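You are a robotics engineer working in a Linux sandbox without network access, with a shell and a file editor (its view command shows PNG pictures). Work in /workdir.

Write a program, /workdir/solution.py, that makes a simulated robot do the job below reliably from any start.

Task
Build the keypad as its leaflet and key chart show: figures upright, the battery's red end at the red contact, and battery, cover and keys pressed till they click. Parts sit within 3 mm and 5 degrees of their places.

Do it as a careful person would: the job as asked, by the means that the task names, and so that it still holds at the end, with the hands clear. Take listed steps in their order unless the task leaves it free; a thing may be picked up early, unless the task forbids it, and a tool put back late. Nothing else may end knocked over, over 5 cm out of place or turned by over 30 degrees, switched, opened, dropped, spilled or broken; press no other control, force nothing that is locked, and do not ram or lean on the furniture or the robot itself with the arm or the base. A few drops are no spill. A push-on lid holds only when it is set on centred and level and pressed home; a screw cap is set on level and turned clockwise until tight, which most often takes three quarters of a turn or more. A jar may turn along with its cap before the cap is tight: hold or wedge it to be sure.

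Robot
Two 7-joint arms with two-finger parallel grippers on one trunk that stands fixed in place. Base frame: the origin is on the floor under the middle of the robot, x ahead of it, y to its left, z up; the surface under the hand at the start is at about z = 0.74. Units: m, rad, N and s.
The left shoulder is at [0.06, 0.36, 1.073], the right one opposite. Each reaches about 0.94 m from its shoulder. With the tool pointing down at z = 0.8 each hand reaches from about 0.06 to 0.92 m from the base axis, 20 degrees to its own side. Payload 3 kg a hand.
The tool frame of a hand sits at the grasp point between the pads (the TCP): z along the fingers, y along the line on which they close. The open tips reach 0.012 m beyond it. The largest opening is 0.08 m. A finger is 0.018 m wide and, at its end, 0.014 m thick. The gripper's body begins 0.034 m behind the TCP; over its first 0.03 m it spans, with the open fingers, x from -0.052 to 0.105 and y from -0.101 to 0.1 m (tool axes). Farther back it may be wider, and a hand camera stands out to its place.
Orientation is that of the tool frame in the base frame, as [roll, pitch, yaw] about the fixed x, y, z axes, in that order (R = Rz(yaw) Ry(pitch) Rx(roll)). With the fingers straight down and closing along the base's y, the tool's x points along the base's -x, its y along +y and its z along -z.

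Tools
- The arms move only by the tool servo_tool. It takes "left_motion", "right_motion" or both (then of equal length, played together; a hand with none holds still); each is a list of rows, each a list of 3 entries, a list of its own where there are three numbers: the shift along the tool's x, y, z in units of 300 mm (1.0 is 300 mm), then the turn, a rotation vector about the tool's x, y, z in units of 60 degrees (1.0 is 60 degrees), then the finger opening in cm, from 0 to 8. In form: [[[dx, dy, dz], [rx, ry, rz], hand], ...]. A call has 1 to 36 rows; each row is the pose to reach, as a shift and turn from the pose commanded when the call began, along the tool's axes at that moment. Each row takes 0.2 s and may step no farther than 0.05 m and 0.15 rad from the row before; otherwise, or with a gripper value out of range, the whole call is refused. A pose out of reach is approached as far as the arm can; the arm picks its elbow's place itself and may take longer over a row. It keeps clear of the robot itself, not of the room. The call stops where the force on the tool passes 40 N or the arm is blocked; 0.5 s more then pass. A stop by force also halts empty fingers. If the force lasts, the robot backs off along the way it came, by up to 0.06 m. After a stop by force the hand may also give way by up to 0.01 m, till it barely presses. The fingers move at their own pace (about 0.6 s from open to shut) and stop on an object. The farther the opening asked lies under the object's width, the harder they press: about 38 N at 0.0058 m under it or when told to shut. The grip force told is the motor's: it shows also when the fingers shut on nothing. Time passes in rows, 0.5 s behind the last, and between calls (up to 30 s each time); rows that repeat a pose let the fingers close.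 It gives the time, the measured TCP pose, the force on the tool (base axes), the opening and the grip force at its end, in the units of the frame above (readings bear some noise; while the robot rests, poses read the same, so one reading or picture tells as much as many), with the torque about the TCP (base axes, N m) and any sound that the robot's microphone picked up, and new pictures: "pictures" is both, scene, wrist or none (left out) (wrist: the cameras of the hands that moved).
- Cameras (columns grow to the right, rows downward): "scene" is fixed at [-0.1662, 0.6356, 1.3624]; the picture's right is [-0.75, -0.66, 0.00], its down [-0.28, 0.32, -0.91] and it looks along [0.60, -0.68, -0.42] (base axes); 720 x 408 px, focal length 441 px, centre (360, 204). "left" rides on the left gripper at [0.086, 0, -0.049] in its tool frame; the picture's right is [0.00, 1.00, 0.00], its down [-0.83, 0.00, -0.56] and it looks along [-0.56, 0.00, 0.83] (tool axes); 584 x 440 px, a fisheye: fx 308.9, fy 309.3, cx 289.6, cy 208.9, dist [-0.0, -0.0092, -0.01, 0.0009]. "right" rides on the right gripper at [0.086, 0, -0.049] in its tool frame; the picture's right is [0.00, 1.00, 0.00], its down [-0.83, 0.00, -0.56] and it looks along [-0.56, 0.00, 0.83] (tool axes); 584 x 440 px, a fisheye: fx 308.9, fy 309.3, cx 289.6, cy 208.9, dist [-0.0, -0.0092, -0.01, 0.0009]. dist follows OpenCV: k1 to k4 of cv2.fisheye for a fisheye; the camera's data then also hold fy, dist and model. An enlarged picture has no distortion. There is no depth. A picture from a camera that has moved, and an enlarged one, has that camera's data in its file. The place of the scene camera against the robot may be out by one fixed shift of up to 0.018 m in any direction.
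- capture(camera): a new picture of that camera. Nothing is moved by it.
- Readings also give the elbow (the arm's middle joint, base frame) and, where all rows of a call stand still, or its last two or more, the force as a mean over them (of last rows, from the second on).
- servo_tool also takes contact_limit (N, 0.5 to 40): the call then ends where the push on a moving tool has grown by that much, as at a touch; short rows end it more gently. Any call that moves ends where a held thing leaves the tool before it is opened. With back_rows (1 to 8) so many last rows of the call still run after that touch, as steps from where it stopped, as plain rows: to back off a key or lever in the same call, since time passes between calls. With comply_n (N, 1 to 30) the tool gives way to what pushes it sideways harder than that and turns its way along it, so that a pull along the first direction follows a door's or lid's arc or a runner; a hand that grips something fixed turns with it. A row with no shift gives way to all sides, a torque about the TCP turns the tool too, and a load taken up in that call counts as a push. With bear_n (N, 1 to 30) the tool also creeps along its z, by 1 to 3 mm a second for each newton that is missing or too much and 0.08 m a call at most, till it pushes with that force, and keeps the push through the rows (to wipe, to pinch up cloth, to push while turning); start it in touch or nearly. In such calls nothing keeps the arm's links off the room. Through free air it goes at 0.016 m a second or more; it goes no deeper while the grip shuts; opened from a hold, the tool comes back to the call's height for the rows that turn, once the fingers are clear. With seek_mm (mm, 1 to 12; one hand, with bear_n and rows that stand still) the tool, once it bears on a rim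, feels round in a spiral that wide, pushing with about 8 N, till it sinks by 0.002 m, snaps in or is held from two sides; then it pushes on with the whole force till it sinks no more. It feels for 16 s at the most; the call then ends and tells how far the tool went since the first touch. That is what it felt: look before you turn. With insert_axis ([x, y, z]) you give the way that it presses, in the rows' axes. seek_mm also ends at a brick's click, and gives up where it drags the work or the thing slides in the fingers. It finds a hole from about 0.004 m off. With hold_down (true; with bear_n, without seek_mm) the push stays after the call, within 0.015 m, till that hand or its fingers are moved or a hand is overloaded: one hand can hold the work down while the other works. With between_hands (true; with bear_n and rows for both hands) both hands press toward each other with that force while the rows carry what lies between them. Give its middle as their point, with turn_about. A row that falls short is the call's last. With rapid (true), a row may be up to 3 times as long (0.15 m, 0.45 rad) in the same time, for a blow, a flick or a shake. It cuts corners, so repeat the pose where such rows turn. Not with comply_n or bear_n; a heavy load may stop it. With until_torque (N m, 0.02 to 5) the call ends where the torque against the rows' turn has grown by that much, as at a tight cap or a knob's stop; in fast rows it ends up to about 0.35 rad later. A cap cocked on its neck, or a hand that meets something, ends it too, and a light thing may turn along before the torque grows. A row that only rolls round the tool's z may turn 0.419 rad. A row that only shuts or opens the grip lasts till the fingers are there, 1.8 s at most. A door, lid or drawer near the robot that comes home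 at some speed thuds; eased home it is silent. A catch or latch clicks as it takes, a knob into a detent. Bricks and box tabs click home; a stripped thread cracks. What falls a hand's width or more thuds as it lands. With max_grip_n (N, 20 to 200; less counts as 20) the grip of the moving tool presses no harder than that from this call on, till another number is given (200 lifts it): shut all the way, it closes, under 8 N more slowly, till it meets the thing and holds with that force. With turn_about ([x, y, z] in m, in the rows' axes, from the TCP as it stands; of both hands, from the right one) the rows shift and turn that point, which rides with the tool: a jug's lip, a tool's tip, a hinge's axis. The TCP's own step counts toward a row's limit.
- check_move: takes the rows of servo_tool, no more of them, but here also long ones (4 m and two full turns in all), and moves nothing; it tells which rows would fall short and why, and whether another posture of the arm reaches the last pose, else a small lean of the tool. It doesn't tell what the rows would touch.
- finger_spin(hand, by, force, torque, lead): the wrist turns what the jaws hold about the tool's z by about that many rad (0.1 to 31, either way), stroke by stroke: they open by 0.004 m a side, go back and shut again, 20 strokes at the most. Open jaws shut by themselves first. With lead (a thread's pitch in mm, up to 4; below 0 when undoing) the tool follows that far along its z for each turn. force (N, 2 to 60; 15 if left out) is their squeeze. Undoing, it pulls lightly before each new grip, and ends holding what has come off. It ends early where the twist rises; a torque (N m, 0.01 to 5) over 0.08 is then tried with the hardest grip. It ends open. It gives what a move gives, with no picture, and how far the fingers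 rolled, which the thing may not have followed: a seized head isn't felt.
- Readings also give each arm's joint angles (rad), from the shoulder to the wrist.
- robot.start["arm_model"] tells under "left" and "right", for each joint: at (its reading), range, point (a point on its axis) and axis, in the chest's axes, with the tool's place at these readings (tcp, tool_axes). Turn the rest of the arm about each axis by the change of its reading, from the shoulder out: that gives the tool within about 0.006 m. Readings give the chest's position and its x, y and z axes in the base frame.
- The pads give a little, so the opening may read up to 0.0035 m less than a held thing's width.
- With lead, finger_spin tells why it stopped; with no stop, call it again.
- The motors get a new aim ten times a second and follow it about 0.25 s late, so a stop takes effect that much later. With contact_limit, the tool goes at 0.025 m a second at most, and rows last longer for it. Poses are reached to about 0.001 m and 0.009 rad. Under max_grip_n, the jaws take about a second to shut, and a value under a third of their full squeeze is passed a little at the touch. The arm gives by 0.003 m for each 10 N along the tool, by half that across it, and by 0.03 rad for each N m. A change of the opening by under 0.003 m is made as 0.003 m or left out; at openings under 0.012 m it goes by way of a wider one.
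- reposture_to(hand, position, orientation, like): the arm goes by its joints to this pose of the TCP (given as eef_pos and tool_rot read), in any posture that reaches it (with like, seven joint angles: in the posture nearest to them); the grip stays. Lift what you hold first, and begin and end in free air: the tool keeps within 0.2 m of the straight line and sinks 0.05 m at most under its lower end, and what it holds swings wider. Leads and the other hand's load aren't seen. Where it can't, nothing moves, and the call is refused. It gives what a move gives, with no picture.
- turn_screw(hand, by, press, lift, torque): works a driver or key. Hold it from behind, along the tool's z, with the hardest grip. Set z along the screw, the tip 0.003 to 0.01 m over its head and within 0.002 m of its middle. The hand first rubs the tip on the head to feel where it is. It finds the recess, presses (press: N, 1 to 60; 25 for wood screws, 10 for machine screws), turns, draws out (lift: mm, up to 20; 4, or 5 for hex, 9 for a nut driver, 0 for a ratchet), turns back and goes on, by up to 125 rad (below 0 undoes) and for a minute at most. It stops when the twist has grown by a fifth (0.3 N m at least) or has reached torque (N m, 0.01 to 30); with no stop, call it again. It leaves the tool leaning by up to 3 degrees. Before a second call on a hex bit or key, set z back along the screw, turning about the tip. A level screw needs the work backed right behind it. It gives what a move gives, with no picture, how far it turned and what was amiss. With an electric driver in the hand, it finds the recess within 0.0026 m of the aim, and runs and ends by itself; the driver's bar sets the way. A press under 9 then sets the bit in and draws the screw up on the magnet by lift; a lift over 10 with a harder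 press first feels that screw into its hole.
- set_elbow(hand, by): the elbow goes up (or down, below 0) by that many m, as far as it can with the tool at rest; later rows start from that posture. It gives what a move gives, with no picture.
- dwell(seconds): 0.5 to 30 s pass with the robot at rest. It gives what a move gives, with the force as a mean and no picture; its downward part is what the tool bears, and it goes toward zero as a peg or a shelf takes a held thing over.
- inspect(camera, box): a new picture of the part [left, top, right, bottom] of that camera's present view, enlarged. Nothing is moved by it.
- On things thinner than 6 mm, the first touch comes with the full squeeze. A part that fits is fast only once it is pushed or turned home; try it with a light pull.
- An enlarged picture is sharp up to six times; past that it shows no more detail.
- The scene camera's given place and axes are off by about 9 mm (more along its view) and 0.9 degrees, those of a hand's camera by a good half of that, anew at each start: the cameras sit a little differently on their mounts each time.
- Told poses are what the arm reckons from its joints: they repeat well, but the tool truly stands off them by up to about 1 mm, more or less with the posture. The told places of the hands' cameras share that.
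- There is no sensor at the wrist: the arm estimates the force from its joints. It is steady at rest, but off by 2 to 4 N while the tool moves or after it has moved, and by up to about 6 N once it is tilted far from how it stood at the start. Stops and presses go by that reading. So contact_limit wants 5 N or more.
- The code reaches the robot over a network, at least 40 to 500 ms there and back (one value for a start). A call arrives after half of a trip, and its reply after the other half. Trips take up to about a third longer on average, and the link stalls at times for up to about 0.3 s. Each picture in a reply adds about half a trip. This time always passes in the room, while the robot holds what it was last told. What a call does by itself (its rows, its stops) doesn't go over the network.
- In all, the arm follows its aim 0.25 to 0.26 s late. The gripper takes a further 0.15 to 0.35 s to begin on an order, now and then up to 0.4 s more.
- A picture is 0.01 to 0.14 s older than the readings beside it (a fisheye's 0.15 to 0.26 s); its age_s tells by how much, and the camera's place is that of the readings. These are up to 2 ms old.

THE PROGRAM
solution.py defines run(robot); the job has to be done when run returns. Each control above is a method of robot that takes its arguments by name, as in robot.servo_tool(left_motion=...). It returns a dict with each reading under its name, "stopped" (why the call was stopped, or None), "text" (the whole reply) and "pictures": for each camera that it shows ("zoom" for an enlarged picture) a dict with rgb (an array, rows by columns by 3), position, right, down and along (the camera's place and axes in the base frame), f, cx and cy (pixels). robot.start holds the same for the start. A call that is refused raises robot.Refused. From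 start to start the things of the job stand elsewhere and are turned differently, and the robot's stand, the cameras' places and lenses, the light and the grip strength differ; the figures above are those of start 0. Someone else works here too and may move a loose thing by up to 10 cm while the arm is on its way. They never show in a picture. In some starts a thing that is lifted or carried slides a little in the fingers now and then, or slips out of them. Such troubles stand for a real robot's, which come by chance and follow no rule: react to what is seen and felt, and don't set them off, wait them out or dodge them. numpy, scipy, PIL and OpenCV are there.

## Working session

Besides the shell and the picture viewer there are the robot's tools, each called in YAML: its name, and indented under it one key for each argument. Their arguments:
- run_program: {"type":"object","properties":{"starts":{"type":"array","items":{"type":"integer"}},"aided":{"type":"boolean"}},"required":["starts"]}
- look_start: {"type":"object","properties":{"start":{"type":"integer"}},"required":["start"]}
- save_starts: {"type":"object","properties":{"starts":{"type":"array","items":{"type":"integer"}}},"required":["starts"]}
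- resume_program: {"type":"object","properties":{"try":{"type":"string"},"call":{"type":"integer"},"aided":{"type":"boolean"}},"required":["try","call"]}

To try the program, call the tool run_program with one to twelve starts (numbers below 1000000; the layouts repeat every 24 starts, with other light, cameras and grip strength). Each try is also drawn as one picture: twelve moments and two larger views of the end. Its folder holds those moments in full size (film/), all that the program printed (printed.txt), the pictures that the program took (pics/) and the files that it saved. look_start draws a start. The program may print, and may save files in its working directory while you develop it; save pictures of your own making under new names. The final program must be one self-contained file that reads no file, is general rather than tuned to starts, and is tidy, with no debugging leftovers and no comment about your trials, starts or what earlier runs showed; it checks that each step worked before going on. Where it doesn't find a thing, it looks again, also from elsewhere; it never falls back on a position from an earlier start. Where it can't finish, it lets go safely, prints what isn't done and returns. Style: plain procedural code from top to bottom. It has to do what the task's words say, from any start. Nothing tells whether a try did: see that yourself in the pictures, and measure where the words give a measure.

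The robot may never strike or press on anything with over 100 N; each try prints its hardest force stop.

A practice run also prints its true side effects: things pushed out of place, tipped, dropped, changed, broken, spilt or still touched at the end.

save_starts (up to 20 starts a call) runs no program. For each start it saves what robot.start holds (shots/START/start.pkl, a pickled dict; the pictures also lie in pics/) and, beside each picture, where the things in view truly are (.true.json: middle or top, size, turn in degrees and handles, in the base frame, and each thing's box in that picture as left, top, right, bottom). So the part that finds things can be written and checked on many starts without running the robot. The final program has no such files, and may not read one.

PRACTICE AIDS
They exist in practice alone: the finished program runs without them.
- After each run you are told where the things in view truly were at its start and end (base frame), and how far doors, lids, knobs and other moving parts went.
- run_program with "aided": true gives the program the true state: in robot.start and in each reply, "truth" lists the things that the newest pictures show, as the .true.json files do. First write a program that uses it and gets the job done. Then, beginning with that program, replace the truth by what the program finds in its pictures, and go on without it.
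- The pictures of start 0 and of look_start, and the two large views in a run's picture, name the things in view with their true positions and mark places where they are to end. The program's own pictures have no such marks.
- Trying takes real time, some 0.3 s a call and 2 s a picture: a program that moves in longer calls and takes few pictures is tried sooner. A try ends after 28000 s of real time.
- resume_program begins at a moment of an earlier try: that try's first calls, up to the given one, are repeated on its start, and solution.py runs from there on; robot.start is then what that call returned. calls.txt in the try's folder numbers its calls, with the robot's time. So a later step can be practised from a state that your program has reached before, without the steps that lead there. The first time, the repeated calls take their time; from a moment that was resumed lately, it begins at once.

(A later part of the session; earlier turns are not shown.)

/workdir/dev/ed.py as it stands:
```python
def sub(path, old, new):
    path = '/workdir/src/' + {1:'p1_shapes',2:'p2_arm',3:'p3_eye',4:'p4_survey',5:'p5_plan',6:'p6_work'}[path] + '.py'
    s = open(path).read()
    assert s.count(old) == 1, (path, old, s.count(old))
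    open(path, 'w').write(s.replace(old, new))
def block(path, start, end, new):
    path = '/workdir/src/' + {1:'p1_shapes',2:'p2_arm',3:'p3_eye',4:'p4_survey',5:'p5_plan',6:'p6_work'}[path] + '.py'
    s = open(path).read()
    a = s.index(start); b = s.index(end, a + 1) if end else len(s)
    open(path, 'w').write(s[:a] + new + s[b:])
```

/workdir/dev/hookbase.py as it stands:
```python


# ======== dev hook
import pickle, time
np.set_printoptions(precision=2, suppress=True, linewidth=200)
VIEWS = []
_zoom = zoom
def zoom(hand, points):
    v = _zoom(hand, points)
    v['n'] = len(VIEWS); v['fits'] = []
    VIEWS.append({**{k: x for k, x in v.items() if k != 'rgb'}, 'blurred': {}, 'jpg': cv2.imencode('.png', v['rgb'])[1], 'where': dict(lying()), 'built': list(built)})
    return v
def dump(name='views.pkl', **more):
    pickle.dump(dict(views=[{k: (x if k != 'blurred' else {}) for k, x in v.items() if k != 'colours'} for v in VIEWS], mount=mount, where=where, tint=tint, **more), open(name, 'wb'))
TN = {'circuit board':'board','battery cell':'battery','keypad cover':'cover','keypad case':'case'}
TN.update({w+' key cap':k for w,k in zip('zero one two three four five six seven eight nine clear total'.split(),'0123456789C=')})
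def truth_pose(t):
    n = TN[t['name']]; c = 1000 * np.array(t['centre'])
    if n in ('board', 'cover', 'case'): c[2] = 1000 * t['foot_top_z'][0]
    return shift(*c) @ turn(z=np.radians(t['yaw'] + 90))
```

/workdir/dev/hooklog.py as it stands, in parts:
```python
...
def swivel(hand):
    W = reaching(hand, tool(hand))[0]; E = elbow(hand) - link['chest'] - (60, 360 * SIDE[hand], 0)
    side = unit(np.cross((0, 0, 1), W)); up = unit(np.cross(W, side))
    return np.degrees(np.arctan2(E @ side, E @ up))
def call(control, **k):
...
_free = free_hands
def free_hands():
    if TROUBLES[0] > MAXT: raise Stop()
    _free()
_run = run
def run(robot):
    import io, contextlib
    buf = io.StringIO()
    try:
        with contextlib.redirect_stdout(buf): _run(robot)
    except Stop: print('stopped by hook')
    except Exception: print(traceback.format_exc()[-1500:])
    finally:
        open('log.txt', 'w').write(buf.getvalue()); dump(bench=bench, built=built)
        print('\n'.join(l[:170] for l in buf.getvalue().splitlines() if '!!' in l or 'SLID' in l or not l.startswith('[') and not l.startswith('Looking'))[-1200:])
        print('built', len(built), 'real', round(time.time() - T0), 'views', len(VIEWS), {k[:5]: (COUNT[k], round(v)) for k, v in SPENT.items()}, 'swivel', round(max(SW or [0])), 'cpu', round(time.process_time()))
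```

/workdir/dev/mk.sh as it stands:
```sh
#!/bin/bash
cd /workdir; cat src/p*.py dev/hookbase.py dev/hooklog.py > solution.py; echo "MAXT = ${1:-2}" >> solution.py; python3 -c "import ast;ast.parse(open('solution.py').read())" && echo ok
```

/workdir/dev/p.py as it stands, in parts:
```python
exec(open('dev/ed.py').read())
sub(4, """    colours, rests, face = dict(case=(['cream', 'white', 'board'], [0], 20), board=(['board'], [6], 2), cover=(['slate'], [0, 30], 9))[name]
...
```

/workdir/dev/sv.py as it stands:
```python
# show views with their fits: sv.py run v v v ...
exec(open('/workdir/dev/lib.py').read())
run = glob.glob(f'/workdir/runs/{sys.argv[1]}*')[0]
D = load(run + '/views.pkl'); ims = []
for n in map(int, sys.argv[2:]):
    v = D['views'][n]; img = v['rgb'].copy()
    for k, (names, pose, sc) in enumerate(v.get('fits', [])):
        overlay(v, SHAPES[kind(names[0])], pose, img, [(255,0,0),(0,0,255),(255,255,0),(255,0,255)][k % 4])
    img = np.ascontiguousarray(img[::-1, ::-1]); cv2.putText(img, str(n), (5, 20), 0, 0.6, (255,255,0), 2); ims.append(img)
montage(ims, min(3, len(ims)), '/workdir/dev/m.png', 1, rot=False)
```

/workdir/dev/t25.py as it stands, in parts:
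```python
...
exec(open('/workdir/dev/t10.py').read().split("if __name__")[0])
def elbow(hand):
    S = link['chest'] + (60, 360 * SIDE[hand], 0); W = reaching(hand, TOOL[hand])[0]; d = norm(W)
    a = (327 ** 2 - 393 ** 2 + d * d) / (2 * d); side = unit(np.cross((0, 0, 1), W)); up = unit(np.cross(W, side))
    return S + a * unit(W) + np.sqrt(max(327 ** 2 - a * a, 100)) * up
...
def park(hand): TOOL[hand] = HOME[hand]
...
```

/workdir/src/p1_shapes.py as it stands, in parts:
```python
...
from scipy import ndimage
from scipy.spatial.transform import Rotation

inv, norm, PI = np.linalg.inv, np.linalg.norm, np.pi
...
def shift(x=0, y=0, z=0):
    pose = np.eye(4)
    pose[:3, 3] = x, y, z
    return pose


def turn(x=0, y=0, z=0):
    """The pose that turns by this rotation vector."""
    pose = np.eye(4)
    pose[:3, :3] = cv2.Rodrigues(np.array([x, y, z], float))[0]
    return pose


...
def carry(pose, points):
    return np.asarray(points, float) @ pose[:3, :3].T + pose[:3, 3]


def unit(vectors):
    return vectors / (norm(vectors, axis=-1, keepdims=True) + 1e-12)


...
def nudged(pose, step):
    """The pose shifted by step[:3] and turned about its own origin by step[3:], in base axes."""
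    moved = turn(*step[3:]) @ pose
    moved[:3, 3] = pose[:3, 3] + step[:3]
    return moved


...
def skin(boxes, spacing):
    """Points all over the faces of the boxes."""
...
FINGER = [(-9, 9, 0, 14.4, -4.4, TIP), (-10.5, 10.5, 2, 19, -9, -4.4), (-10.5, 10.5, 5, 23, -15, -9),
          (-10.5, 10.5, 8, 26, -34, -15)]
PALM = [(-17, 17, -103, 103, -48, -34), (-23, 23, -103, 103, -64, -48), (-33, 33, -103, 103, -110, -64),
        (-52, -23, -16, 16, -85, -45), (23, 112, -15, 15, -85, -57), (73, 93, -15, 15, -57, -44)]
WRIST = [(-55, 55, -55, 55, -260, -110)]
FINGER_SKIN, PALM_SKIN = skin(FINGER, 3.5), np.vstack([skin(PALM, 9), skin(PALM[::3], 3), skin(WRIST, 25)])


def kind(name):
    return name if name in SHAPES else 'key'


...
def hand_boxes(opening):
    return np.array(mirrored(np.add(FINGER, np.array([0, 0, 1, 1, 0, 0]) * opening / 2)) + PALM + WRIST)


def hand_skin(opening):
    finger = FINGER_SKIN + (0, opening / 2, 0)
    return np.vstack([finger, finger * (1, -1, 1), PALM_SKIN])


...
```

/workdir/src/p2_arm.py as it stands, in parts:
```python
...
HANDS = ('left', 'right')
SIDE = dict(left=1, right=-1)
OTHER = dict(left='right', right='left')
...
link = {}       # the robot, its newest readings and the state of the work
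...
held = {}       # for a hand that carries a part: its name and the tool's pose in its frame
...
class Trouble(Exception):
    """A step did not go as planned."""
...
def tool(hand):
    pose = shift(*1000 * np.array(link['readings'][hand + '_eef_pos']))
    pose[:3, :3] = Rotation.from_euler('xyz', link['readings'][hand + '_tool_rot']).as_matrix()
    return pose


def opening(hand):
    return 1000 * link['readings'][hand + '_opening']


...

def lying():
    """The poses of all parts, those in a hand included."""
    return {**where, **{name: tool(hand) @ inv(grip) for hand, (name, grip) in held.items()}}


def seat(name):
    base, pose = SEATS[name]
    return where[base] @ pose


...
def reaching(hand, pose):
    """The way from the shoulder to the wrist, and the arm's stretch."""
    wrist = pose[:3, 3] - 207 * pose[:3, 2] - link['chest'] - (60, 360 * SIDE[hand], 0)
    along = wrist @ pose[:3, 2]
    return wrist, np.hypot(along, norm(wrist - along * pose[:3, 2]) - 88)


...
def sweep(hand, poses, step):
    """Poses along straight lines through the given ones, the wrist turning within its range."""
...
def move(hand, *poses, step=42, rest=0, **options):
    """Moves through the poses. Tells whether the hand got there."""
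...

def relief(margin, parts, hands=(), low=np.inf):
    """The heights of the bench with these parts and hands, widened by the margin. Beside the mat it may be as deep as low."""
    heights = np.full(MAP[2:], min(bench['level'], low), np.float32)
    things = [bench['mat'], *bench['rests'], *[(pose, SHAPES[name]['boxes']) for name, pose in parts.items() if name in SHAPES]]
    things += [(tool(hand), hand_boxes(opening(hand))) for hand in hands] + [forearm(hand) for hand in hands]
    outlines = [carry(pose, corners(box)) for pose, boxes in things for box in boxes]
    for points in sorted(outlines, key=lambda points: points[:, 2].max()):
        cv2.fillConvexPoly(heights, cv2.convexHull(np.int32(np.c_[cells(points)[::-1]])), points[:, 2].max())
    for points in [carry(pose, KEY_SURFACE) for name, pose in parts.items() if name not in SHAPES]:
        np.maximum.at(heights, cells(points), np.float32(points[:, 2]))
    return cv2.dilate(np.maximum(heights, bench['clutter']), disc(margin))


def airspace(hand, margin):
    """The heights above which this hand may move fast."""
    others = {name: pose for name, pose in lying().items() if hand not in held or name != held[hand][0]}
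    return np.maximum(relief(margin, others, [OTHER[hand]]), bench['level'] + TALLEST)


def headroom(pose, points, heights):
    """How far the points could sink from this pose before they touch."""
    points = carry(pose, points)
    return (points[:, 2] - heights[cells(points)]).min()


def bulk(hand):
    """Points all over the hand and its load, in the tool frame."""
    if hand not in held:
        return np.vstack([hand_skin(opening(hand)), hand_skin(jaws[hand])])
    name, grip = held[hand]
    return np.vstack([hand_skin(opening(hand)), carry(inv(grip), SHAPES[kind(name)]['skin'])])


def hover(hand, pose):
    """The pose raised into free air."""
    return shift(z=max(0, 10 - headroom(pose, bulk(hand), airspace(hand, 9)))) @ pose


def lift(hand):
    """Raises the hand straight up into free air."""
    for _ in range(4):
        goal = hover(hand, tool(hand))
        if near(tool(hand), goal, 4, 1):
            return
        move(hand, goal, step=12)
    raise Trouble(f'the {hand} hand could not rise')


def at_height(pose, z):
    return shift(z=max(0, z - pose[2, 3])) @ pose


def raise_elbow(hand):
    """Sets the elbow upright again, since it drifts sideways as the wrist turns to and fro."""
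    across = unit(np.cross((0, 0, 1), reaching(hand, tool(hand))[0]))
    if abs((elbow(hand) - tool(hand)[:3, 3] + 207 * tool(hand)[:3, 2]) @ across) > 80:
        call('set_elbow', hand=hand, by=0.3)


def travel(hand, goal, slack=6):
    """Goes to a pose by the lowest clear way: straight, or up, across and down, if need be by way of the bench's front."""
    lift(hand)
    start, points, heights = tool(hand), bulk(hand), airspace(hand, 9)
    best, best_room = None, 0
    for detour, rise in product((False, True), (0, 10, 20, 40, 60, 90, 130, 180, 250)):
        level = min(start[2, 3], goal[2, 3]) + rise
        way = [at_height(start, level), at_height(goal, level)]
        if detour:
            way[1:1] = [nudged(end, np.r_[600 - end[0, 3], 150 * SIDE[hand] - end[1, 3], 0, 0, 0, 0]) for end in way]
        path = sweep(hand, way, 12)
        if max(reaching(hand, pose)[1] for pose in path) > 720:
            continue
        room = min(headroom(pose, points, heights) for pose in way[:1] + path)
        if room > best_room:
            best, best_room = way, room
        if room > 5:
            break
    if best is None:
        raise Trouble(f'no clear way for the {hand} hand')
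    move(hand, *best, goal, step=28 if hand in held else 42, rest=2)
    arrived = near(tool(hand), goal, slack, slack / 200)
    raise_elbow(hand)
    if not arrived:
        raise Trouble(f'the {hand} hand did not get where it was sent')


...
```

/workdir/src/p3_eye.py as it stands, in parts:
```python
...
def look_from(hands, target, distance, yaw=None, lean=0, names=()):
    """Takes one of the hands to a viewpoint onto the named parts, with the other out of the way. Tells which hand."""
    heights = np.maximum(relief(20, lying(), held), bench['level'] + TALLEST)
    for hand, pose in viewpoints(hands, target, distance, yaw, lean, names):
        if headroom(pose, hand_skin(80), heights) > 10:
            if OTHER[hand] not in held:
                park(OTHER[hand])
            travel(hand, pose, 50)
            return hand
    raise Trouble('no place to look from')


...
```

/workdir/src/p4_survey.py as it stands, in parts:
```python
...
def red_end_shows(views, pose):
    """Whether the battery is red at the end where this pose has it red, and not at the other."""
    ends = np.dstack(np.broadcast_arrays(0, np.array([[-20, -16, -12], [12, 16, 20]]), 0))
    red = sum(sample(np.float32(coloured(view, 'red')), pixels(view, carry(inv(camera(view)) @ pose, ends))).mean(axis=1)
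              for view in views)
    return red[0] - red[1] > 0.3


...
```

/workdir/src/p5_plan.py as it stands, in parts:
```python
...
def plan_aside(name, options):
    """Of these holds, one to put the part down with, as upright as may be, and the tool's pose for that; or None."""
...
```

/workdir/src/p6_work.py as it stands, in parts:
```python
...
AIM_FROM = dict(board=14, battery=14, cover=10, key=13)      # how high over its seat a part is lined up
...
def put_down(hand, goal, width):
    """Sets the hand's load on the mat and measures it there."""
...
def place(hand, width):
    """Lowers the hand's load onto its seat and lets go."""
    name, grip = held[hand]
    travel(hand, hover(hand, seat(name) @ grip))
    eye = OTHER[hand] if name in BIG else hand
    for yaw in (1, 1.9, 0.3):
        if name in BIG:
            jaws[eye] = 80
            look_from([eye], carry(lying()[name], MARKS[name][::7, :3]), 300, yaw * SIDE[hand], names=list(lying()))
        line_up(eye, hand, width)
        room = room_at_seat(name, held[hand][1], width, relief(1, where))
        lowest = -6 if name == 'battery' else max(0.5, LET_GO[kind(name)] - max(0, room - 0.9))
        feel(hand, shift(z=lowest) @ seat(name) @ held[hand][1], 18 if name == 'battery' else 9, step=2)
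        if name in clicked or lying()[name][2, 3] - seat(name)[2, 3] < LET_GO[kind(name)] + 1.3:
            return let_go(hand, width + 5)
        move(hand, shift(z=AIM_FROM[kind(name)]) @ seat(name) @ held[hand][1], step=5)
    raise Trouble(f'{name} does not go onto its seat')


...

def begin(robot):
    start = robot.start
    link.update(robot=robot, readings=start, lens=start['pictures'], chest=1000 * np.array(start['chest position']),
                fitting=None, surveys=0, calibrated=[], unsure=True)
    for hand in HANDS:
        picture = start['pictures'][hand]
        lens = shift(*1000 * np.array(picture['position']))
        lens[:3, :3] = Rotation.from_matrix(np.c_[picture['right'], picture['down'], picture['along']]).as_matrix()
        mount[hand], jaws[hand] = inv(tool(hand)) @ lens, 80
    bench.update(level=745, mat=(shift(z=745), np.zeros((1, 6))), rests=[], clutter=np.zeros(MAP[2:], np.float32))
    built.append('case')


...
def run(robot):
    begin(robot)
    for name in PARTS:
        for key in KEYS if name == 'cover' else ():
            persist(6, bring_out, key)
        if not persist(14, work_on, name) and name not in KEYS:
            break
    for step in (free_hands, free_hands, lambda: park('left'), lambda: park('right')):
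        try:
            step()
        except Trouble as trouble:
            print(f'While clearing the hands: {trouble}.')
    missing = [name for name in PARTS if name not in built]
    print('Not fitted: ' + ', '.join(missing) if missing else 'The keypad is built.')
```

View /workdir/runs/027_start15/film.png

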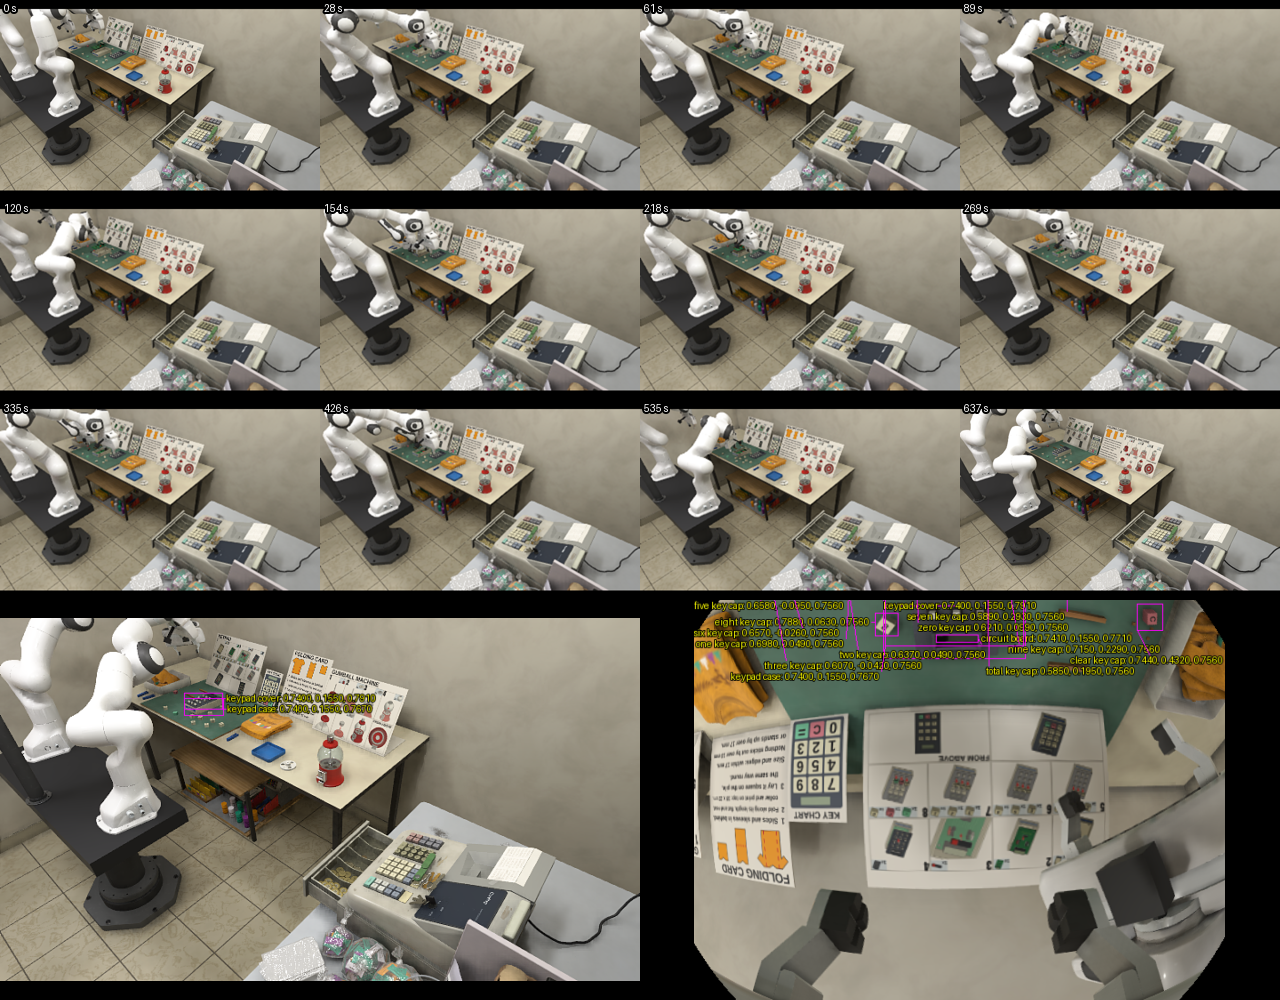

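```bash
cd /workdir; cut -c1-220 runs/027_start15/log.txt | grep -v "examine_key\|locate_big" | sed -n '/pick (battery/,/place (right, 62/p' | head -50; echo; cut -c1-220 runs/027_start13/log.txt | grep -v "examine_key\|locate_big" | sed -n '/pick (battery/,/could not rise/p' | grep -v "~" | head -50;  python3 dev/sv.py 027_start13 39 54 69
```

```text
[ 115    242s] pick (battery, {hand: left, grip: <[ 0.  -0.1  7.9] [-127. -127.   -0.]>, width: 14.00, opening: 21.00, cost: 0.60})
[ 117    245s]  = look_again (left, battery) None <[695.8 266.5 755.3] [-0. -0. 86.]>sc [0.84] v42err [-1.2 -0.5 -0.7] [-0.  -0.4  0.2] tilt 0
[ 123    254s]  !! the fingers did not shut on battery sc [] v42
Looking again: the fingers did not shut on battery.
[ 125    258s] take_stock (battery)
[ 154    321s]  = examine_battery ([710.  350.  755.4]) <[695.5 339.3 755.3] [ -0.  -1. 127.]> sc [0.82] v55 err [-0.5 -0.7 -0.7] [ 0.3 -0.4 -0.1] tilt 142
[ 154    321s] pick (battery, {hand: left, grip: <[0.  0.6 9.1] [ 123. -123.    9.]>, width: 14.00, opening: 21.00, cost: 0.78})
[ 158    333s]  = look_again (left, battery) None <[695.9 339.2 756. ] [ -0.  -0. 127.]>sc [0.86] v56err [-0.1 -0.8 -0. ] [ 0.2 -0.3 -0.1] tilt 142
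[ 166    345s] place (left, 14.00)
[ 169    353s]  = watch (left, left) 1.95 [ 1.82  0.2  51.33  0.21 -0.28 -0.28]sc [0.61, 0.69, 0.69] v57err [-1.3 -0.8 -0.3] [-0.1  0.   0.6] tilt 142
[ 175    360s]  = watch (left, left) 0.75 [-0.42 -0.41 13.93 -0.05 -0.15 -0.4 ]sc [0.64, 0.78] v58err [-0.4 -1.3 -0.1] [-0.2  0.   0.5] tilt 142
[ 177    362s]  = watch (left, left) 0.58 [ 0.5   0.14 14.86  0.33 -0.24  0.13]sc [0.73, 0.79] v59err [-0.8 -0.8  0.3] [0.2 0.  0. ] tilt 142
[ 178    364s]    * servo_tool  ['heard: snap'] {'left': ([751.7, 154.7, 780.0], 12.5)}
[ 181    369s] = look_at_seat (battery, left) None clicked
[ 181    369s] set_aside (5)
[ 181    369s]  pick (5, {hand: left, grip: <[ 0.   4.4 15.9] [-122. -122.  -11.]>, width: 23.86, opening: 31.86, cost: 3.69})
[ 183    382s]   = look_again (left, 5) None <[579.1 481.2 752.9] [-15.  38. 128.]>sc [0.97] v60err [-0.9 -0.8 -0.1] [-32.3   2.3   4.4] tilt 31
[ 192    394s]  put_down (left, <[647.9 -94.  772.9] [  -0. -169.   -0.]>, 31.86)
[ 199    409s] set_aside (2)
[ 199    409s]  pick (2, {hand: left, grip: <[-1.7  0.  10.3] [  0. 158.   0.]>, width: 26.90, opening: 34.90, cost: 1.62})
[ 201    417s]   = look_again (left, 2) None <[874.3 441.9 755.8] [ 0. -1. 99.]>sc [0.93] v62err [-0.7 -1.1 -0.2] [ 0.5 -0.3 -0.4] tilt 0
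[ 208    428s]  put_down (left, <[634.5  50.9 767. ] [ 41. 152.  -8.]>, 34.90)
[ 214    441s] set_aside (0)
[ 214    441s]  pick (0, {hand: left, grip: <[ 0.  -1.7 16.9] [-114. -114.  -25.]>, width: 18.00, opening: 25.00, cost: 2.83})
[ 217    449s]   = look_again (left, 0) None <[875.6 142.4 755.6] [  0.   0. -72.]>sc [0.99] v64err [-0.4 -0.6 -0.4] [ 0.1 -0.   0.2] tilt 0
[ 221    456s]  put_down (left, <[590.   98.  773.8] [   0. -154.   -0.]>, 25.00)
[ 224    464s]     * servo_tool 4 (left hand): the held thing left the tool; the commanded pose is now the measured one [] {'left': ([590.1, 98.4, 812.8], 0.0)}
[ 224    464s]   !! 0 slipped out of the left hand sc [] v64
Looking again: 0 slipped out of the left hand.
[ 226    467s] take_stock (0)
[ 267    566s] pick (cover, {hand: right, grip: <[-8.8 -0.  27.1] [ -0. 155.   0.]>, width: 62.20, opening: 72.20, cost: 0.72})
[ 270    575s]  = look_again (right, cover) None <[814.9 -15.5 749.8] [ 0.  0. -0.]>sc [0.76] v82err [-0.1 -0.5  0.8] [ 0.2  0.1 -0.1] tilt 0
[ 276    585s] place (right, 62.20)

[ 107    233s] pick (battery, {hand: left, grip: <[ 0.  -0.   7.9] [-127. -127.   -0.]>, width: 14.00, opening: 24.00, cost: 0.02})
[ 111    242s]   !! the battery does not lie as it did sc [0.89] v39
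Looking again: the battery does not lie as it did.
[ 112    245s] take_stock (battery)
[ 143    318s]  = examine_battery ([590.  354.  755.8]) <[604.7 359.8 755.6] [ -0.   0. -66.]> sc [0.74] v52 err [-1.3  0.8 -0.4] [-0.1  0.3  0.1] tilt 0
[ 145    324s] pick (battery, {hand: left, grip: <[ 0.  -0.   7.9] [-127. -127.   -0.]>, width: 14.00, opening: 24.00, cost: -0.41})
[ 149    335s]   !! the battery does not lie as it did sc [0.91] v54
Looking again: the battery does not lie as it did.
[ 150    337s] take_stock (battery)
[ 183    418s]  = examine_battery ([590.  354.  755.7]) <[604.7 359.6 756. ] [ -0.   0. -66.]> sc [0.77] v67 err [-1.3  0.6  0. ] [-0.1  0.3  0.1] tilt 0
[ 185    423s] pick (battery, {hand: left, grip: <[ 0.  -0.   7.9] [-127. -127.   -0.]>, width: 14.00, opening: 24.00, cost: -2.35})
[ 189    434s]   !! the battery does not lie as it did sc [0.88] v69
Looking again: the battery does not lie as it did.
[ 190    436s] take_stock (battery)
[ 222    514s]  = examine_battery ([590.  354.  755.8]) <[604.7 359.8 755.7] [ -0.   0. -66.]> sc [0.8] v82 err [-1.3  0.8 -0.3] [-0.1  0.2  0. ] tilt 0
[ 224    519s] pick (battery, {hand: left, grip: <[-0.   2.9 10.7] [ 103. -103.   39.]>, width: 14.00, opening: 24.00, cost: -0.47})
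[ 226    526s]  = look_again (left, battery) None <[605.2 359.5 755.4] [  0.  -0. -66.]>sc [0.88] v84err [-0.8  0.5 -0.6] [ 0.1 -0.2  0.1] tilt 0
[ 235    539s] place (left, 14.00)
[ 237    542s]  = watch (left, left) 1.09 [-0.6   0.86 51.57 -0.01 -0.4   0.11]sc [0.62, 0.74] v85err [-1.3  0.7 -0.7] [-0.3 -0.   0.1] tilt 2
[ 244    550s]  = watch (left, left) 0.84 [-0.82  0.08 14.04 -0.44 -0.3   0.04]sc [0.67, 0.74] v86err [-0.3  0.2  0. ] [-1.  -0.   0.1] tilt 3
[ 246    552s]  = watch (left, left) 0.34 [ 0.18  0.25 14.33 -0.23 -0.36  0.09]sc [0.75, 0.72] v87err [-0.4  0.2  0. ] [-0.8 -0.   0. ] tilt 3
[ 247    555s]    * servo_tool  ['heard: snap'] {'left': ([752.5, 157.3, 780.0], 12.8)}
[ 250    560s] = look_at_seat (battery, left) None clicked
[ 250    560s] set_aside (7)
[ 250    560s]  pick (7, {hand: left, grip: <[0.6 0.  9. ] [  -0. -172.   -0.]>, width: 24.45, opening: 32.45, cost: 0.91})
[ 254    574s]   = look_again (left, 7) None <[694.5 463.7 756.5] [  0.   1. -60.]>sc [0.92] v88err [-1.5  0.7  0.5] [ 0.7  0.3 -0.3] tilt 0
[ 259    583s]  put_down (left, <[652.7  18.  766.1] [  -0. -171.   -0.]>, 32.45)
[ 265    596s] set_aside (9)
[ 265    596s]  pick (9, {hand: left, grip: <[ 0.   2.1 10.6] [ 111. -111.   29.]>, width: 23.13, opening: 31.13, cost: 1.76})
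[ 268    608s]   = look_again (left, 9) None <[905.4 148.5 755.9] [ -0.  -0. 112.]>sc [0.99] v90err [-0.6  1.5 -0.1] [ 0.  -0.  -0.2] tilt 0
[ 277    621s]  put_down (left, <[733.   19.8 767.7] [  77. -133.   20.]>, 31.13)
[ 285    643s] set_aside (3)
[ 285    643s]  pick (3, {hand: left, grip: <[-0.   1.9 10.4] [ 113. -113.   25.]>, width: 18.00, opening: 25.00, cost: 1.88})
[ 289    658s]   = look_again (left, 3) None <[866.7 107.1 756. ] [ 1. -0. 63.]>sc [0.99] v92err [-0.3  1.1  0. ] [ 0.5  0.2 -0.5] tilt 0
[ 296    669s]  put_down (left, <[ 637.  -108.3  767.6] [  78. -136.   18.]>, 25.00)
[ 304    693s] pick (cover, {hand: right, grip: <[  8.5 -29.4  27.3] [-108.  108.   33.]>, width: 39.20, opening: 43.60, cost: 4.06})
[ 308    705s]  = look_again (right, cover) None <[831.8 -47.5 749.8] [  -0.    0. -131.]>sc [0.51, 0.51] v94err [0.8 0.5 0.8] [0.2 0.5 0.6] tilt 0
[ 316    717s] place (right, 39.20)
[ 319    726s]  = watch (left, right) 2.32 [-0.29  0.57 32.39 -0.01  0.44 -0.96]sc [0.94, 0.91] v95err [-1.   0.1  0.3] [-0.   0.3  0.1] tilt 0
[ 327    735s]  = watch (left, right) 0.88 [ 0.77  0.1   8.67 -0.    0.94 -0.08]sc [0.94, 0.83] v96err [-1.5  0.1  0.2] [-0.2  0.4  0. ] tilt 0
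[ 327    735s]     SLID cover [2.2  0.23 1.52] tilt 0 open 38.0 seen [1.97 1.77 1.4 ]
[ 334    748s]  !! the right hand could not rise sc [] v96
```

View /workdir/dev/m.png

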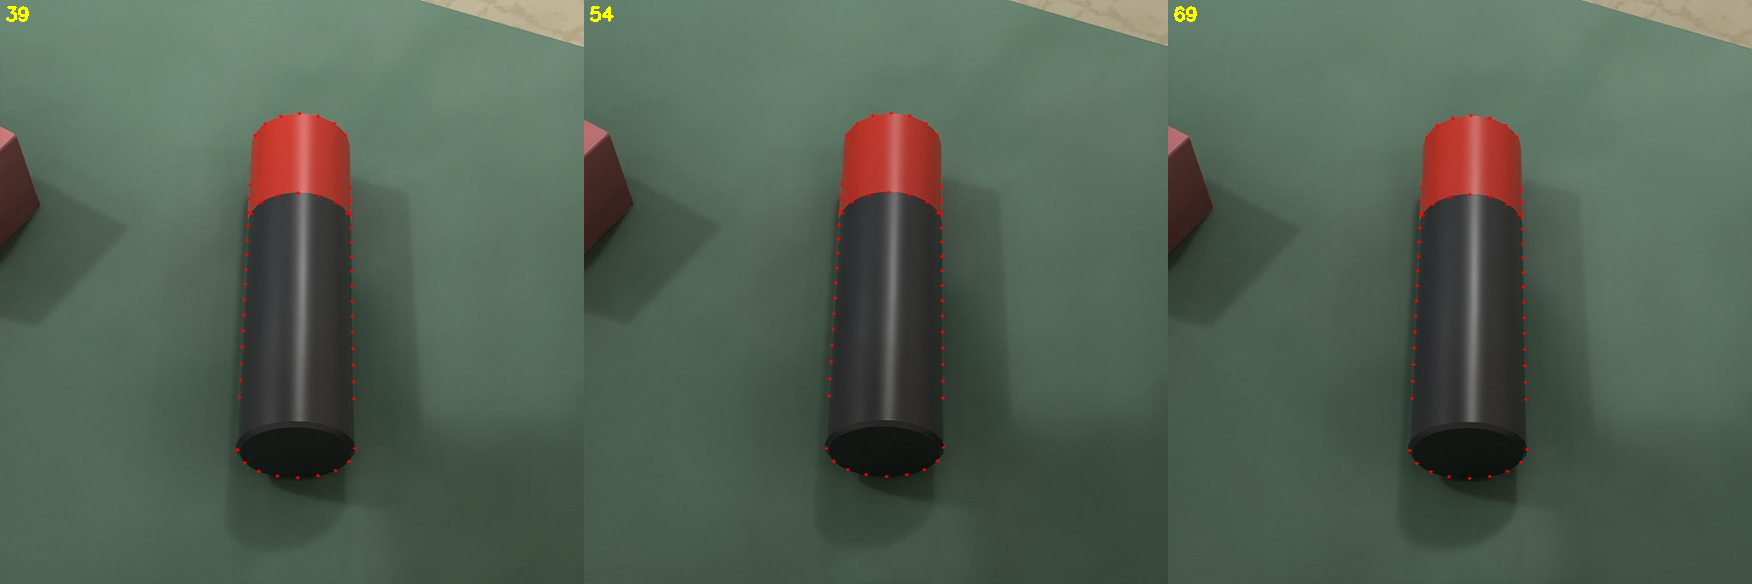

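```bash
cd /workdir; cat > /tmp/e.py <<'EOF'
exec(open('dev/ed.py').read())
sub(4, "    ends = np.dstack(np.broadcast_arrays(0, np.array([[-20, -16, -12], [12, 16, 20]]), 0))\n",
       "    ends = np.array([list(product((-4, -2, 0, 2, 4), (13 * end, 16 * end, 19 * end), (5,))) for end in (-1, 1)])\n")
block(2, "def elbow(hand):", "def lying():", '')
sub(2, "def relief(margin, parts, hands=(), low=np.inf):", "def relief(margin, parts, low=np.inf):")
sub(2, "with these parts and hands, widened", "with these parts, widened")
sub(2, "    things += [(tool(hand), hand_boxes(opening(hand))) for hand in hands] + [forearm(hand) for hand in hands]\n", "")
sub(2, "relief(margin, others, [OTHER[hand]])", "relief(margin, others)")
sub(2, "def hover(hand, pose):", '''def arm_points(hand, pose):
    """Points all over the hand, its load and its forearm, with the tool in this pose and the elbow up."""
    wrist, way = carry(pose, (0, 0, -207)), reaching(hand, pose)[0]
    to_elbow = (0, 0, np.sqrt(max(0, 327 ** 2 - (0.42 * norm(way)) ** 2))) - 0.58 * way
    forearm = shift(*wrist) @ turn(z=np.arctan2(to_elbow[1], to_elbow[0])) @ turn(y=-np.arcsin(unit(to_elbow)[2]))
    return np.vstack([carry(pose, bulk(hand)[::7]), carry(pose, WRIST_SKIN), carry(forearm, FOREARM_SKIN)])


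def crowding(hand, poses):
    """In how many of these poses the arm comes close to the other one."""
    other = KDTree(arm_points(OTHER[hand], tool(OTHER[hand])))
    return sum(other.query(arm_points(hand, pose), distance_upper_bound=32)[0].min() < np.inf for pose in poses)


def hover(hand, pose):''')
sub(2, "    if abs((elbow(hand) - tool(hand)[:3, 3] + 207 * tool(hand)[:3, 2]) @ across) > 80:", "    if abs((1000 * np.array(link['readings'][hand + '_elbow']) - carry(tool(hand), (0, 0, -207))) @ across) > 80:")
block(2, "    best, best_room = None, 0\n", "    arrived = near", """    ways = []
    for detour, rise in product((False, True), (0, 10, 20, 40, 60, 90, 130, 180, 250)):
        level = min(start[2, 3], goal[2, 3]) + rise
        way = [at_height(start, level), at_height(goal, level)]
        if detour:
            way[1:1] = [nudged(end, np.r_[600 - end[0, 3], 150 * SIDE[hand] - end[1, 3], 0, 0, 0, 0]) for end in way]
        path = sweep(hand, way, 12)
        room = min(headroom(pose, points, heights) for pose in way[:1] + path)
        if room > 0 and max(reaching(hand, pose)[1] for pose in path) < 720:
            ways.append((crowding(hand, sweep(hand, [start, *way, goal], 25)), -min(room, 5), way))
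            if ways[-1][:2] == (0, -5):
                break
    if not ways:
        raise Trouble(f'no clear way for the {hand} hand')
    move(hand, *min(ways, key=lambda option: option[:2])[2], goal, step=28 if hand in held else 42, rest=2)
""")
sub(1, "from scipy.spatial.transform import Rotation", "from scipy.spatial import KDTree\nfrom scipy.spatial.transform import Rotation")
sub(1, """FINGER_SKIN, PALM_SKIN = skin(FINGER, 3.5), np.vstack([skin(PALM, 9), skin(PALM[::3], 3), skin(WRIST, 25)])
""", """FINGER_SKIN, WRIST_SKIN, FOREARM_SKIN = skin(FINGER, 3.5), skin(WRIST, 25), skin([(-40, 400, -65, 65, -60, 60)], 25)
PALM_SKIN = np.vstack([skin(PALM, 9), skin(PALM[::3], 3), WRIST_SKIN])
""")
sub(3, "relief(20, lying(), held)", "relief(20, lying())")
sub(3, "if headroom(pose, hand_skin(80), heights) > 10:", "if headroom(pose, hand_skin(80), heights) > 10 and not (OTHER[hand] in held and crowding(hand, [pose])):")
sub(6, """        move(hand, shift(z=AIM_FROM[kind(name)]) @ seat(name) @ held[hand][1], step=5)
""", """        lift(hand)
""")
block(6, "def free_hands():", "def begin(robot):", '''def free_hands():
    """Takes the empty hands out of the way and puts down what the others hold."""
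    call('dwell', seconds=1)
    for hand in HANDS[::(-1) ** link['troubles']]:
        if hand in held and opening(hand) < 9:
            del held[hand]
        if hand not in held:
            park(hand)
    for hand, (name, grip) in list(held.items()):
        plan = plan_aside(name, [dict(hand=hand, grip=grip, opening=opening(hand) + 8, cost=0)])
        put_down(hand, plan[1] if plan else shift(z=-150) @ tool(hand), opening(hand) + 8)
        park(hand)


''')
block(6, "    for step in (free_hands, free_hands,", "    missing =", """    for _ in range(4):
        try:
            free_hands()
            break
        except Trouble as trouble:
            print(f'While clearing the hands: {trouble}.')
            link['troubles'] += 1
""")
EOF
python3 /tmp/e.py; sed -i 's/^def elbow(hand):/def elbow_(hand):/' dev/t25.py
sed -i "s/E = elbow(hand) - link/E = 1000 * np.array(link['readings'][hand + '_elbow']) - link/" dev/hooklog.py
(ulimit -v 3000000; timeout 550 python3 dev/t25.py 0 1 2 4 6 7 > /tmp/a.txt 2>&1 &  timeout 550 python3 dev/t25.py 8 9 13 15 18 19 > /tmp/b.txt 2>&1; wait); cat /tmp/a.txt /tmp/b.txt
```

```text
0 board l c0.3 z[ 0.3  0.  -1. ] y[0. 1. 0.] [403 az58 vis0.8] [403 az79 vis0.7] [403 az48 vis0.8] cover r c0.2 z[ 0.1  0.  -1. ] y[0. 1. 0.] [407 az-54 vis0.6] [335 az-104 vis0.3] [410 az-31 vis0.5]
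1 board l c0.9 z[ 0.4  0.  -0.9] y[0. 1. 0.] [403 az58 vis0.7] [403 az65 vis0.7] [403 az48 vis0.7] cover r c3.1 z[ 0.   0.6 -0.8] y[-1. -0.  0.] [354 az-51 vis1.0] [350 az-85 vis1.0] [417 az-16 vis0.9]
2 >board:l0.8(1s) board r c0.0 z[-0.  0. -1.] y[-0. -1. -0.] [341 az-57 vis0.9] [341 az-64 vis0.9] [341 az-62 vis0.9] cover r c0.5 z[ 0.  0. -1.] y[0. 1. 0.] [407 az-54 vis0.4] [399 az-90 vis0.4] [408 az-45 vis0.4]
4 board l c0.4 z[ 0.3  0.  -1. ] y[0. 1. 0.] [403 az58 vis0.8] [403 az79 vis0.7] [403 az48 vis0.8] cover r c0.1 z[ 0.  0. -1.] y[0. 1. 0.] [409 az-40 vis0.7] [405 az-60 vis0.7] [410 az-31 vis0.6]
6 board l c0.9 z[ 0.4  0.  -0.9] y[0. 1. 0.] [403 az58 vis0.7] [403 az65 vis0.7] [403 az48 vis0.7] cover l c2.8 z[ 0.  -0.6 -0.8] y[ 1. -0.  0.] [350 az52 vis1.0] [349 az59 vis1.0] [351 az43 vis0.9]
7 board l c0.3 z[ 0.3  0.  -1. ] y[0. 1. 0.] [403 az58 vis0.8] [403 az79 vis0.7] [403 az48 vis0.8] cover r c1.0 z[ 0.  0. -1.] y[-0.  1.  0.] [407 az-54 vis0.4] [335 az-104 vis0.5] [410 az-31 vis0.4]
8 board l c0.3 z[ 0.3  0.  -1. ] y[0. 1. 0.] [403 az58 vis0.8] [403 az79 vis0.7] [403 az48 vis0.8] cover r c1.1 z[ 0.4 -0.  -0.9] y[-0.  1.  0.] [407 az-110 vis0.4] [406 az-117 vis0.4] [485 az-31 vis0.3]
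9 board l c0.3 z[ 0.3  0.  -1. ] y[0. 1. 0.] [403 az58 vis0.8] [403 az79 vis0.7] [403 az48 vis0.8] cover l c1.2 z[-0.3 -0.  -1. ] y[ 0. -1.  0.] [410 az53 vis0.9] [406 az74 vis0.9] [488 az30 vis1.0]
13 board l c0.3 z[ 0.3  0.  -1. ] y[0. 1. 0.] [403 az58 vis0.8] [403 az79 vis0.7] [403 az48 vis0.8] >cover:r1.9(1s) cover l c1.8 z[-0.1 -0.  -1. ] y[0. 1. 0.] [410 az53 vis1.0] [336 az89 vis1.0] [409 az58 vis1.0]
15 board l c0.3 z[ 0.3  0.  -1. ] y[0. 1. 0.] [403 az58 vis0.8] [403 az79 vis0.7] [403 az48 vis0.8] cover r c0.7 z[ 0.4  0.  -0.9] y[0. 1. 0.] [407 az-110 vis0.4] [332 az-119 vis0.6] [333 az-118 vis0.5]
18 board l c0.3 z[ 0.3  0.  -1. ] y[0. 1. 0.] [403 az58 vis0.8] [403 az79 vis0.7] [403 az48 vis0.8] cover r c1.8 z[-0.  -0.1 -1. ] y[-1.  0.  0.] [404 az-69 vis0.5] [402 az-75 vis0.6] [402 az-73 vis0.6]
19 board l c0.3 z[ 0.3  0.  -1. ] y[0. 1. 0.] [403 az58 vis0.8] [403 az79 vis0.7] [403 az48 vis0.8] cover r c0.4 z[ 0.3  0.  -1. ] y[0. 1. 0.] [407 az-54 vis0.5] [402 az-104 vis0.4] [408 az-45 vis0.4]
```

```bash
cd /workdir; sed -i 's/MARKS\[name\]\[::7, :3\]), 300,/MARKS[name][::7, :3]), 260,/' src/p6_work.py; dev/mk.sh 6
```

```text
ok
```

run_program:
  starts: [1,15,13]
  aided: true

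```text
start 1: the program ran to its end; ended at 986 s after 574 calls; force stops 0; side effects: none; picture: runs/028_start1/film.png
truly, at the start (base frame, m): circuit board middle [0.866, 0.325, 0.77], turned -90.0 degrees; battery cell middle [0.767, 0.449, 0.756], turned -76.0 degrees; keypad cover middle [0.868, -0.058, 0.76], turned -179.0 degrees; seven key cap middle [0.723, 0.271, 0.756], turned -19.0 degrees; eight key cap middle [0.622, 0.151, 0.756], turned 57.0 degrees; nine key cap middle [0.665, 0.221, 0.756], turned 6.0 degrees; four key cap middle [0.631, -0.107, 0.756], turned -102.0 degrees; five key cap middle [0.673, 0.263, 0.756], turned 75.0 degrees; six key cap middle [0.787, 0.066, 0.756], turned -58.0 degrees; one key cap middle [0.663, 0.156, 0.756], turned -104.0 degrees; two key cap middle [0.623, 0.284, 0.756], turned -117.0 degrees; three key cap middle [0.921, 0.207, 0.756], turned -83.0 degrees; zero key cap middle [0.681, 0.069, 0.756], turned 177.0 degrees; clear key cap middle [0.616, 0.373, 0.756], turned 74.0 degrees; total key cap middle [0.635, 0.497, 0.75], turned -47.0 degrees; peg middle [0.67, -0.22, 0.746], turned 5.0 degrees
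truly, at the end (base frame, m): circuit board middle [0.792, 0.154, 0.771], turned -90.0 degrees; battery cell middle [0.803, 0.154, 0.771], turned -90.0 degrees; keypad cover middle [0.791, 0.154, 0.79], turned -90.0 degrees; seven key cap middle [0.815, 0.181, 0.798], turned -90.0 degrees; eight key cap middle [0.815, 0.154, 0.798], turned -90.0 degrees; nine key cap middle [0.815, 0.127, 0.798], turned -90.0 degrees; four key cap middle [0.784, 0.181, 0.798], turned -90.0 degrees; five key cap middle [0.784, 0.154, 0.798], turned -90.0 degrees; six key cap middle [0.784, 0.127, 0.798], turned -91.0 degrees; one key cap middle [0.753, 0.181, 0.798], turned -90.0 degrees; two key cap middle [0.753, 0.154, 0.798], turned -90.0 degrees; three key cap middle [0.753, 0.127, 0.799], turned -90.0 degrees; zero key cap middle [0.722, 0.182, 0.798], turned -88.0 degrees; clear key cap middle [0.722, 0.155, 0.798], turned -90.0 degrees; total key cap middle [0.722, 0.128, 0.798], turned -90.0 degrees; peg middle [0.67, 0.52, 0.746], turned -6.0 degrees
[ 282    534s]  !! 4 slipped out of the left hand sc [] v66
[ 320    619s]     SLID 4 [ 1.47  1.1  -1.81] tilt 1 open 17.7 seen [-0.15  0.81 -1.09]
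[ 327    626s]     SLID 4 [ 2.01  0.99 -1.53] tilt 1 open 17.7 seen [-0.16  0.89 -1.37]
The keypad is built.
built 16 real 1193 views 121 {'dwell': (3, 3), 'servo': (445, 941), 'inspe': (121, 171), 'set_e': (5, 7)} swivel 71 cpu 70

start 15: the program ran to its end; ended at 1003 s after 620 calls; force stops 0; side effects: none; picture: runs/028_start15/film.png
truly, at the start (base frame, m): circuit board middle [0.816, 0.325, 0.77], turned -90.0 degrees; battery cell middle [0.697, 0.267, 0.756], turned -4.0 degrees; keypad cover middle [0.815, -0.015, 0.76], turned -90.0 degrees; seven key cap middle [0.589, 0.293, 0.756], turned -31.0 degrees; eight key cap middle [0.788, 0.063, 0.756], turned -132.0 degrees; nine key cap middle [0.715, 0.229, 0.756], turned 6.0 degrees; four key cap middle [0.58, 0.032, 0.756], turned -31.0 degrees; five key cap middle [0.58, 0.482, 0.753], turned 38.0 degrees; six key cap middle [0.657, -0.026, 0.756], turned -20.0 degrees; one key cap middle [0.698, 0.049, 0.756], turned 125.0 degrees; two key cap middle [0.875, 0.443, 0.756], turned 9.0 degrees; three key cap middle [0.607, -0.042, 0.756], turned -36.0 degrees; zero key cap middle [0.876, 0.143, 0.756], turned -162.0 degrees; clear key cap middle [0.744, 0.432, 0.756], turned 19.0 degrees; total key cap middle [0.585, 0.195, 0.756], turned 121.0 degrees; peg middle [0.62, 0.52, 0.746], turned -6.0 degrees
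truly, at the end (base frame, m): circuit board middle [0.742, 0.154, 0.771], turned -90.0 degrees; battery cell middle [0.753, 0.154, 0.77], turned -90.0 degrees; keypad cover middle [0.74, 0.155, 0.79], turned -90.0 degrees; seven key cap middle [0.764, 0.182, 0.798], turned -91.0 degrees; eight key cap middle [0.764, 0.155, 0.798], turned -90.0 degrees; nine key cap middle [0.764, 0.128, 0.798], turned -90.0 degrees; four key cap middle [0.733, 0.182, 0.799], turned -90.0 degrees; five key cap middle [0.733, 0.155, 0.798], turned -90.0 degrees; six key cap middle [0.733, 0.128, 0.798], turned -90.0 degrees; one key cap middle [0.702, 0.182, 0.798], turned -90.0 degrees; two key cap middle [0.703, 0.155, 0.799], turned -90.0 degrees; three key cap middle [0.702, 0.128, 0.798], turned -91.0 degrees; zero key cap middle [0.671, 0.182, 0.798], turned -90.0 degrees; clear key cap middle [0.671, 0.155, 0.798], turned -90.0 degrees; total key cap middle [0.671, 0.128, 0.798], turned -87.0 degrees; blue scrap tray middle [0.63, -0.46, 0.751], turned -90.0 degrees
[ 101    226s]     SLID board [-0.8  -2.71 -1.65] tilt 0 open 53.5 seen [-2.39 -4.67 -0.24]
[ 101    226s]  !! board has slid too far in the fingers sc [] v38
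[ 595    973s]     SLID = [ 0.03 -0.66 -2.49] tilt 2 open 19.2 seen [ 2.1  -0.62 -2.64]
The keypad is built.
built 16 real 1259 views 131 {'dwell': (3, 6), 'servo': (481, 990), 'inspe': (131, 175), 'set_e': (5, 7)} swivel 41 cpu 82

start 13: the program ran to its end; ended at 988 s after 558 calls; force stops 0; side effects: none; picture: runs/028_start13/film.png
truly, at the start (base frame, m): circuit board middle [0.816, 0.325, 0.77], turned -90.0 degrees; battery cell middle [0.606, 0.359, 0.756], turned -156.0 degrees; keypad cover middle [0.831, -0.048, 0.76], turned 138.0 degrees; seven key cap middle [0.696, 0.463, 0.756], turned -150.0 degrees; eight key cap middle [0.701, -0.072, 0.756], turned 116.0 degrees; nine key cap middle [0.906, 0.147, 0.756], turned 22.0 degrees; four key cap middle [0.566, -0.002, 0.756], turned -165.0 degrees; five key cap middle [0.855, 0.244, 0.756], turned 126.0 degrees; six key cap middle [0.625, -0.049, 0.756], turned -73.0 degrees; one key cap middle [0.571, 0.449, 0.756], turned 6.0 degrees; two key cap middle [0.851, 0.456, 0.756], turned 5.0 degrees; three key cap middle [0.867, 0.106, 0.756], turned -26.0 degrees; zero key cap middle [0.582, -0.163, 0.756], turned 85.0 degrees; clear key cap middle [0.613, 0.307, 0.756], turned 172.0 degrees; total key cap middle [0.603, 0.097, 0.756], turned -37.0 degrees; peg middle [0.62, -0.22, 0.746], turned 5.0 degrees
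truly, at the end (base frame, m): circuit board middle [0.742, 0.154, 0.771], turned -90.0 degrees; battery cell middle [0.753, 0.154, 0.77], turned -90.0 degrees; keypad cover middle [0.74, 0.155, 0.79], turned -90.0 degrees; seven key cap middle [0.764, 0.182, 0.798], turned -90.0 degrees; eight key cap middle [0.764, 0.155, 0.798], turned -91.0 degrees; nine key cap middle [0.764, 0.128, 0.798], turned -90.0 degrees; four key cap middle [0.733, 0.182, 0.798], turned -90.0 degrees; five key cap middle [0.733, 0.155, 0.798], turned -90.0 degrees; six key cap middle [0.733, 0.128, 0.798], turned -91.0 degrees; one key cap middle [0.702, 0.182, 0.798], turned -90.0 degrees; two key cap middle [0.702, 0.155, 0.798], turned -90.0 degrees; three key cap middle [0.702, 0.128, 0.798], turned -90.0 degrees; zero key cap middle [0.671, 0.182, 0.798], turned -90.0 degrees; clear key cap middle [0.671, 0.155, 0.798], turned -90.0 degrees; total key cap middle [0.671, 0.128, 0.798], turned -89.0 degrees; blue scrap tray middle [0.63, -0.46, 0.751], turned -90.0 degrees
The keypad is built.
built 16 real 1207 views 107 {'dwell': (2, 2), 'servo': (444, 991), 'inspe': (107, 145), 'set_e': (5, 7)} swivel 58 cpu 60
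```

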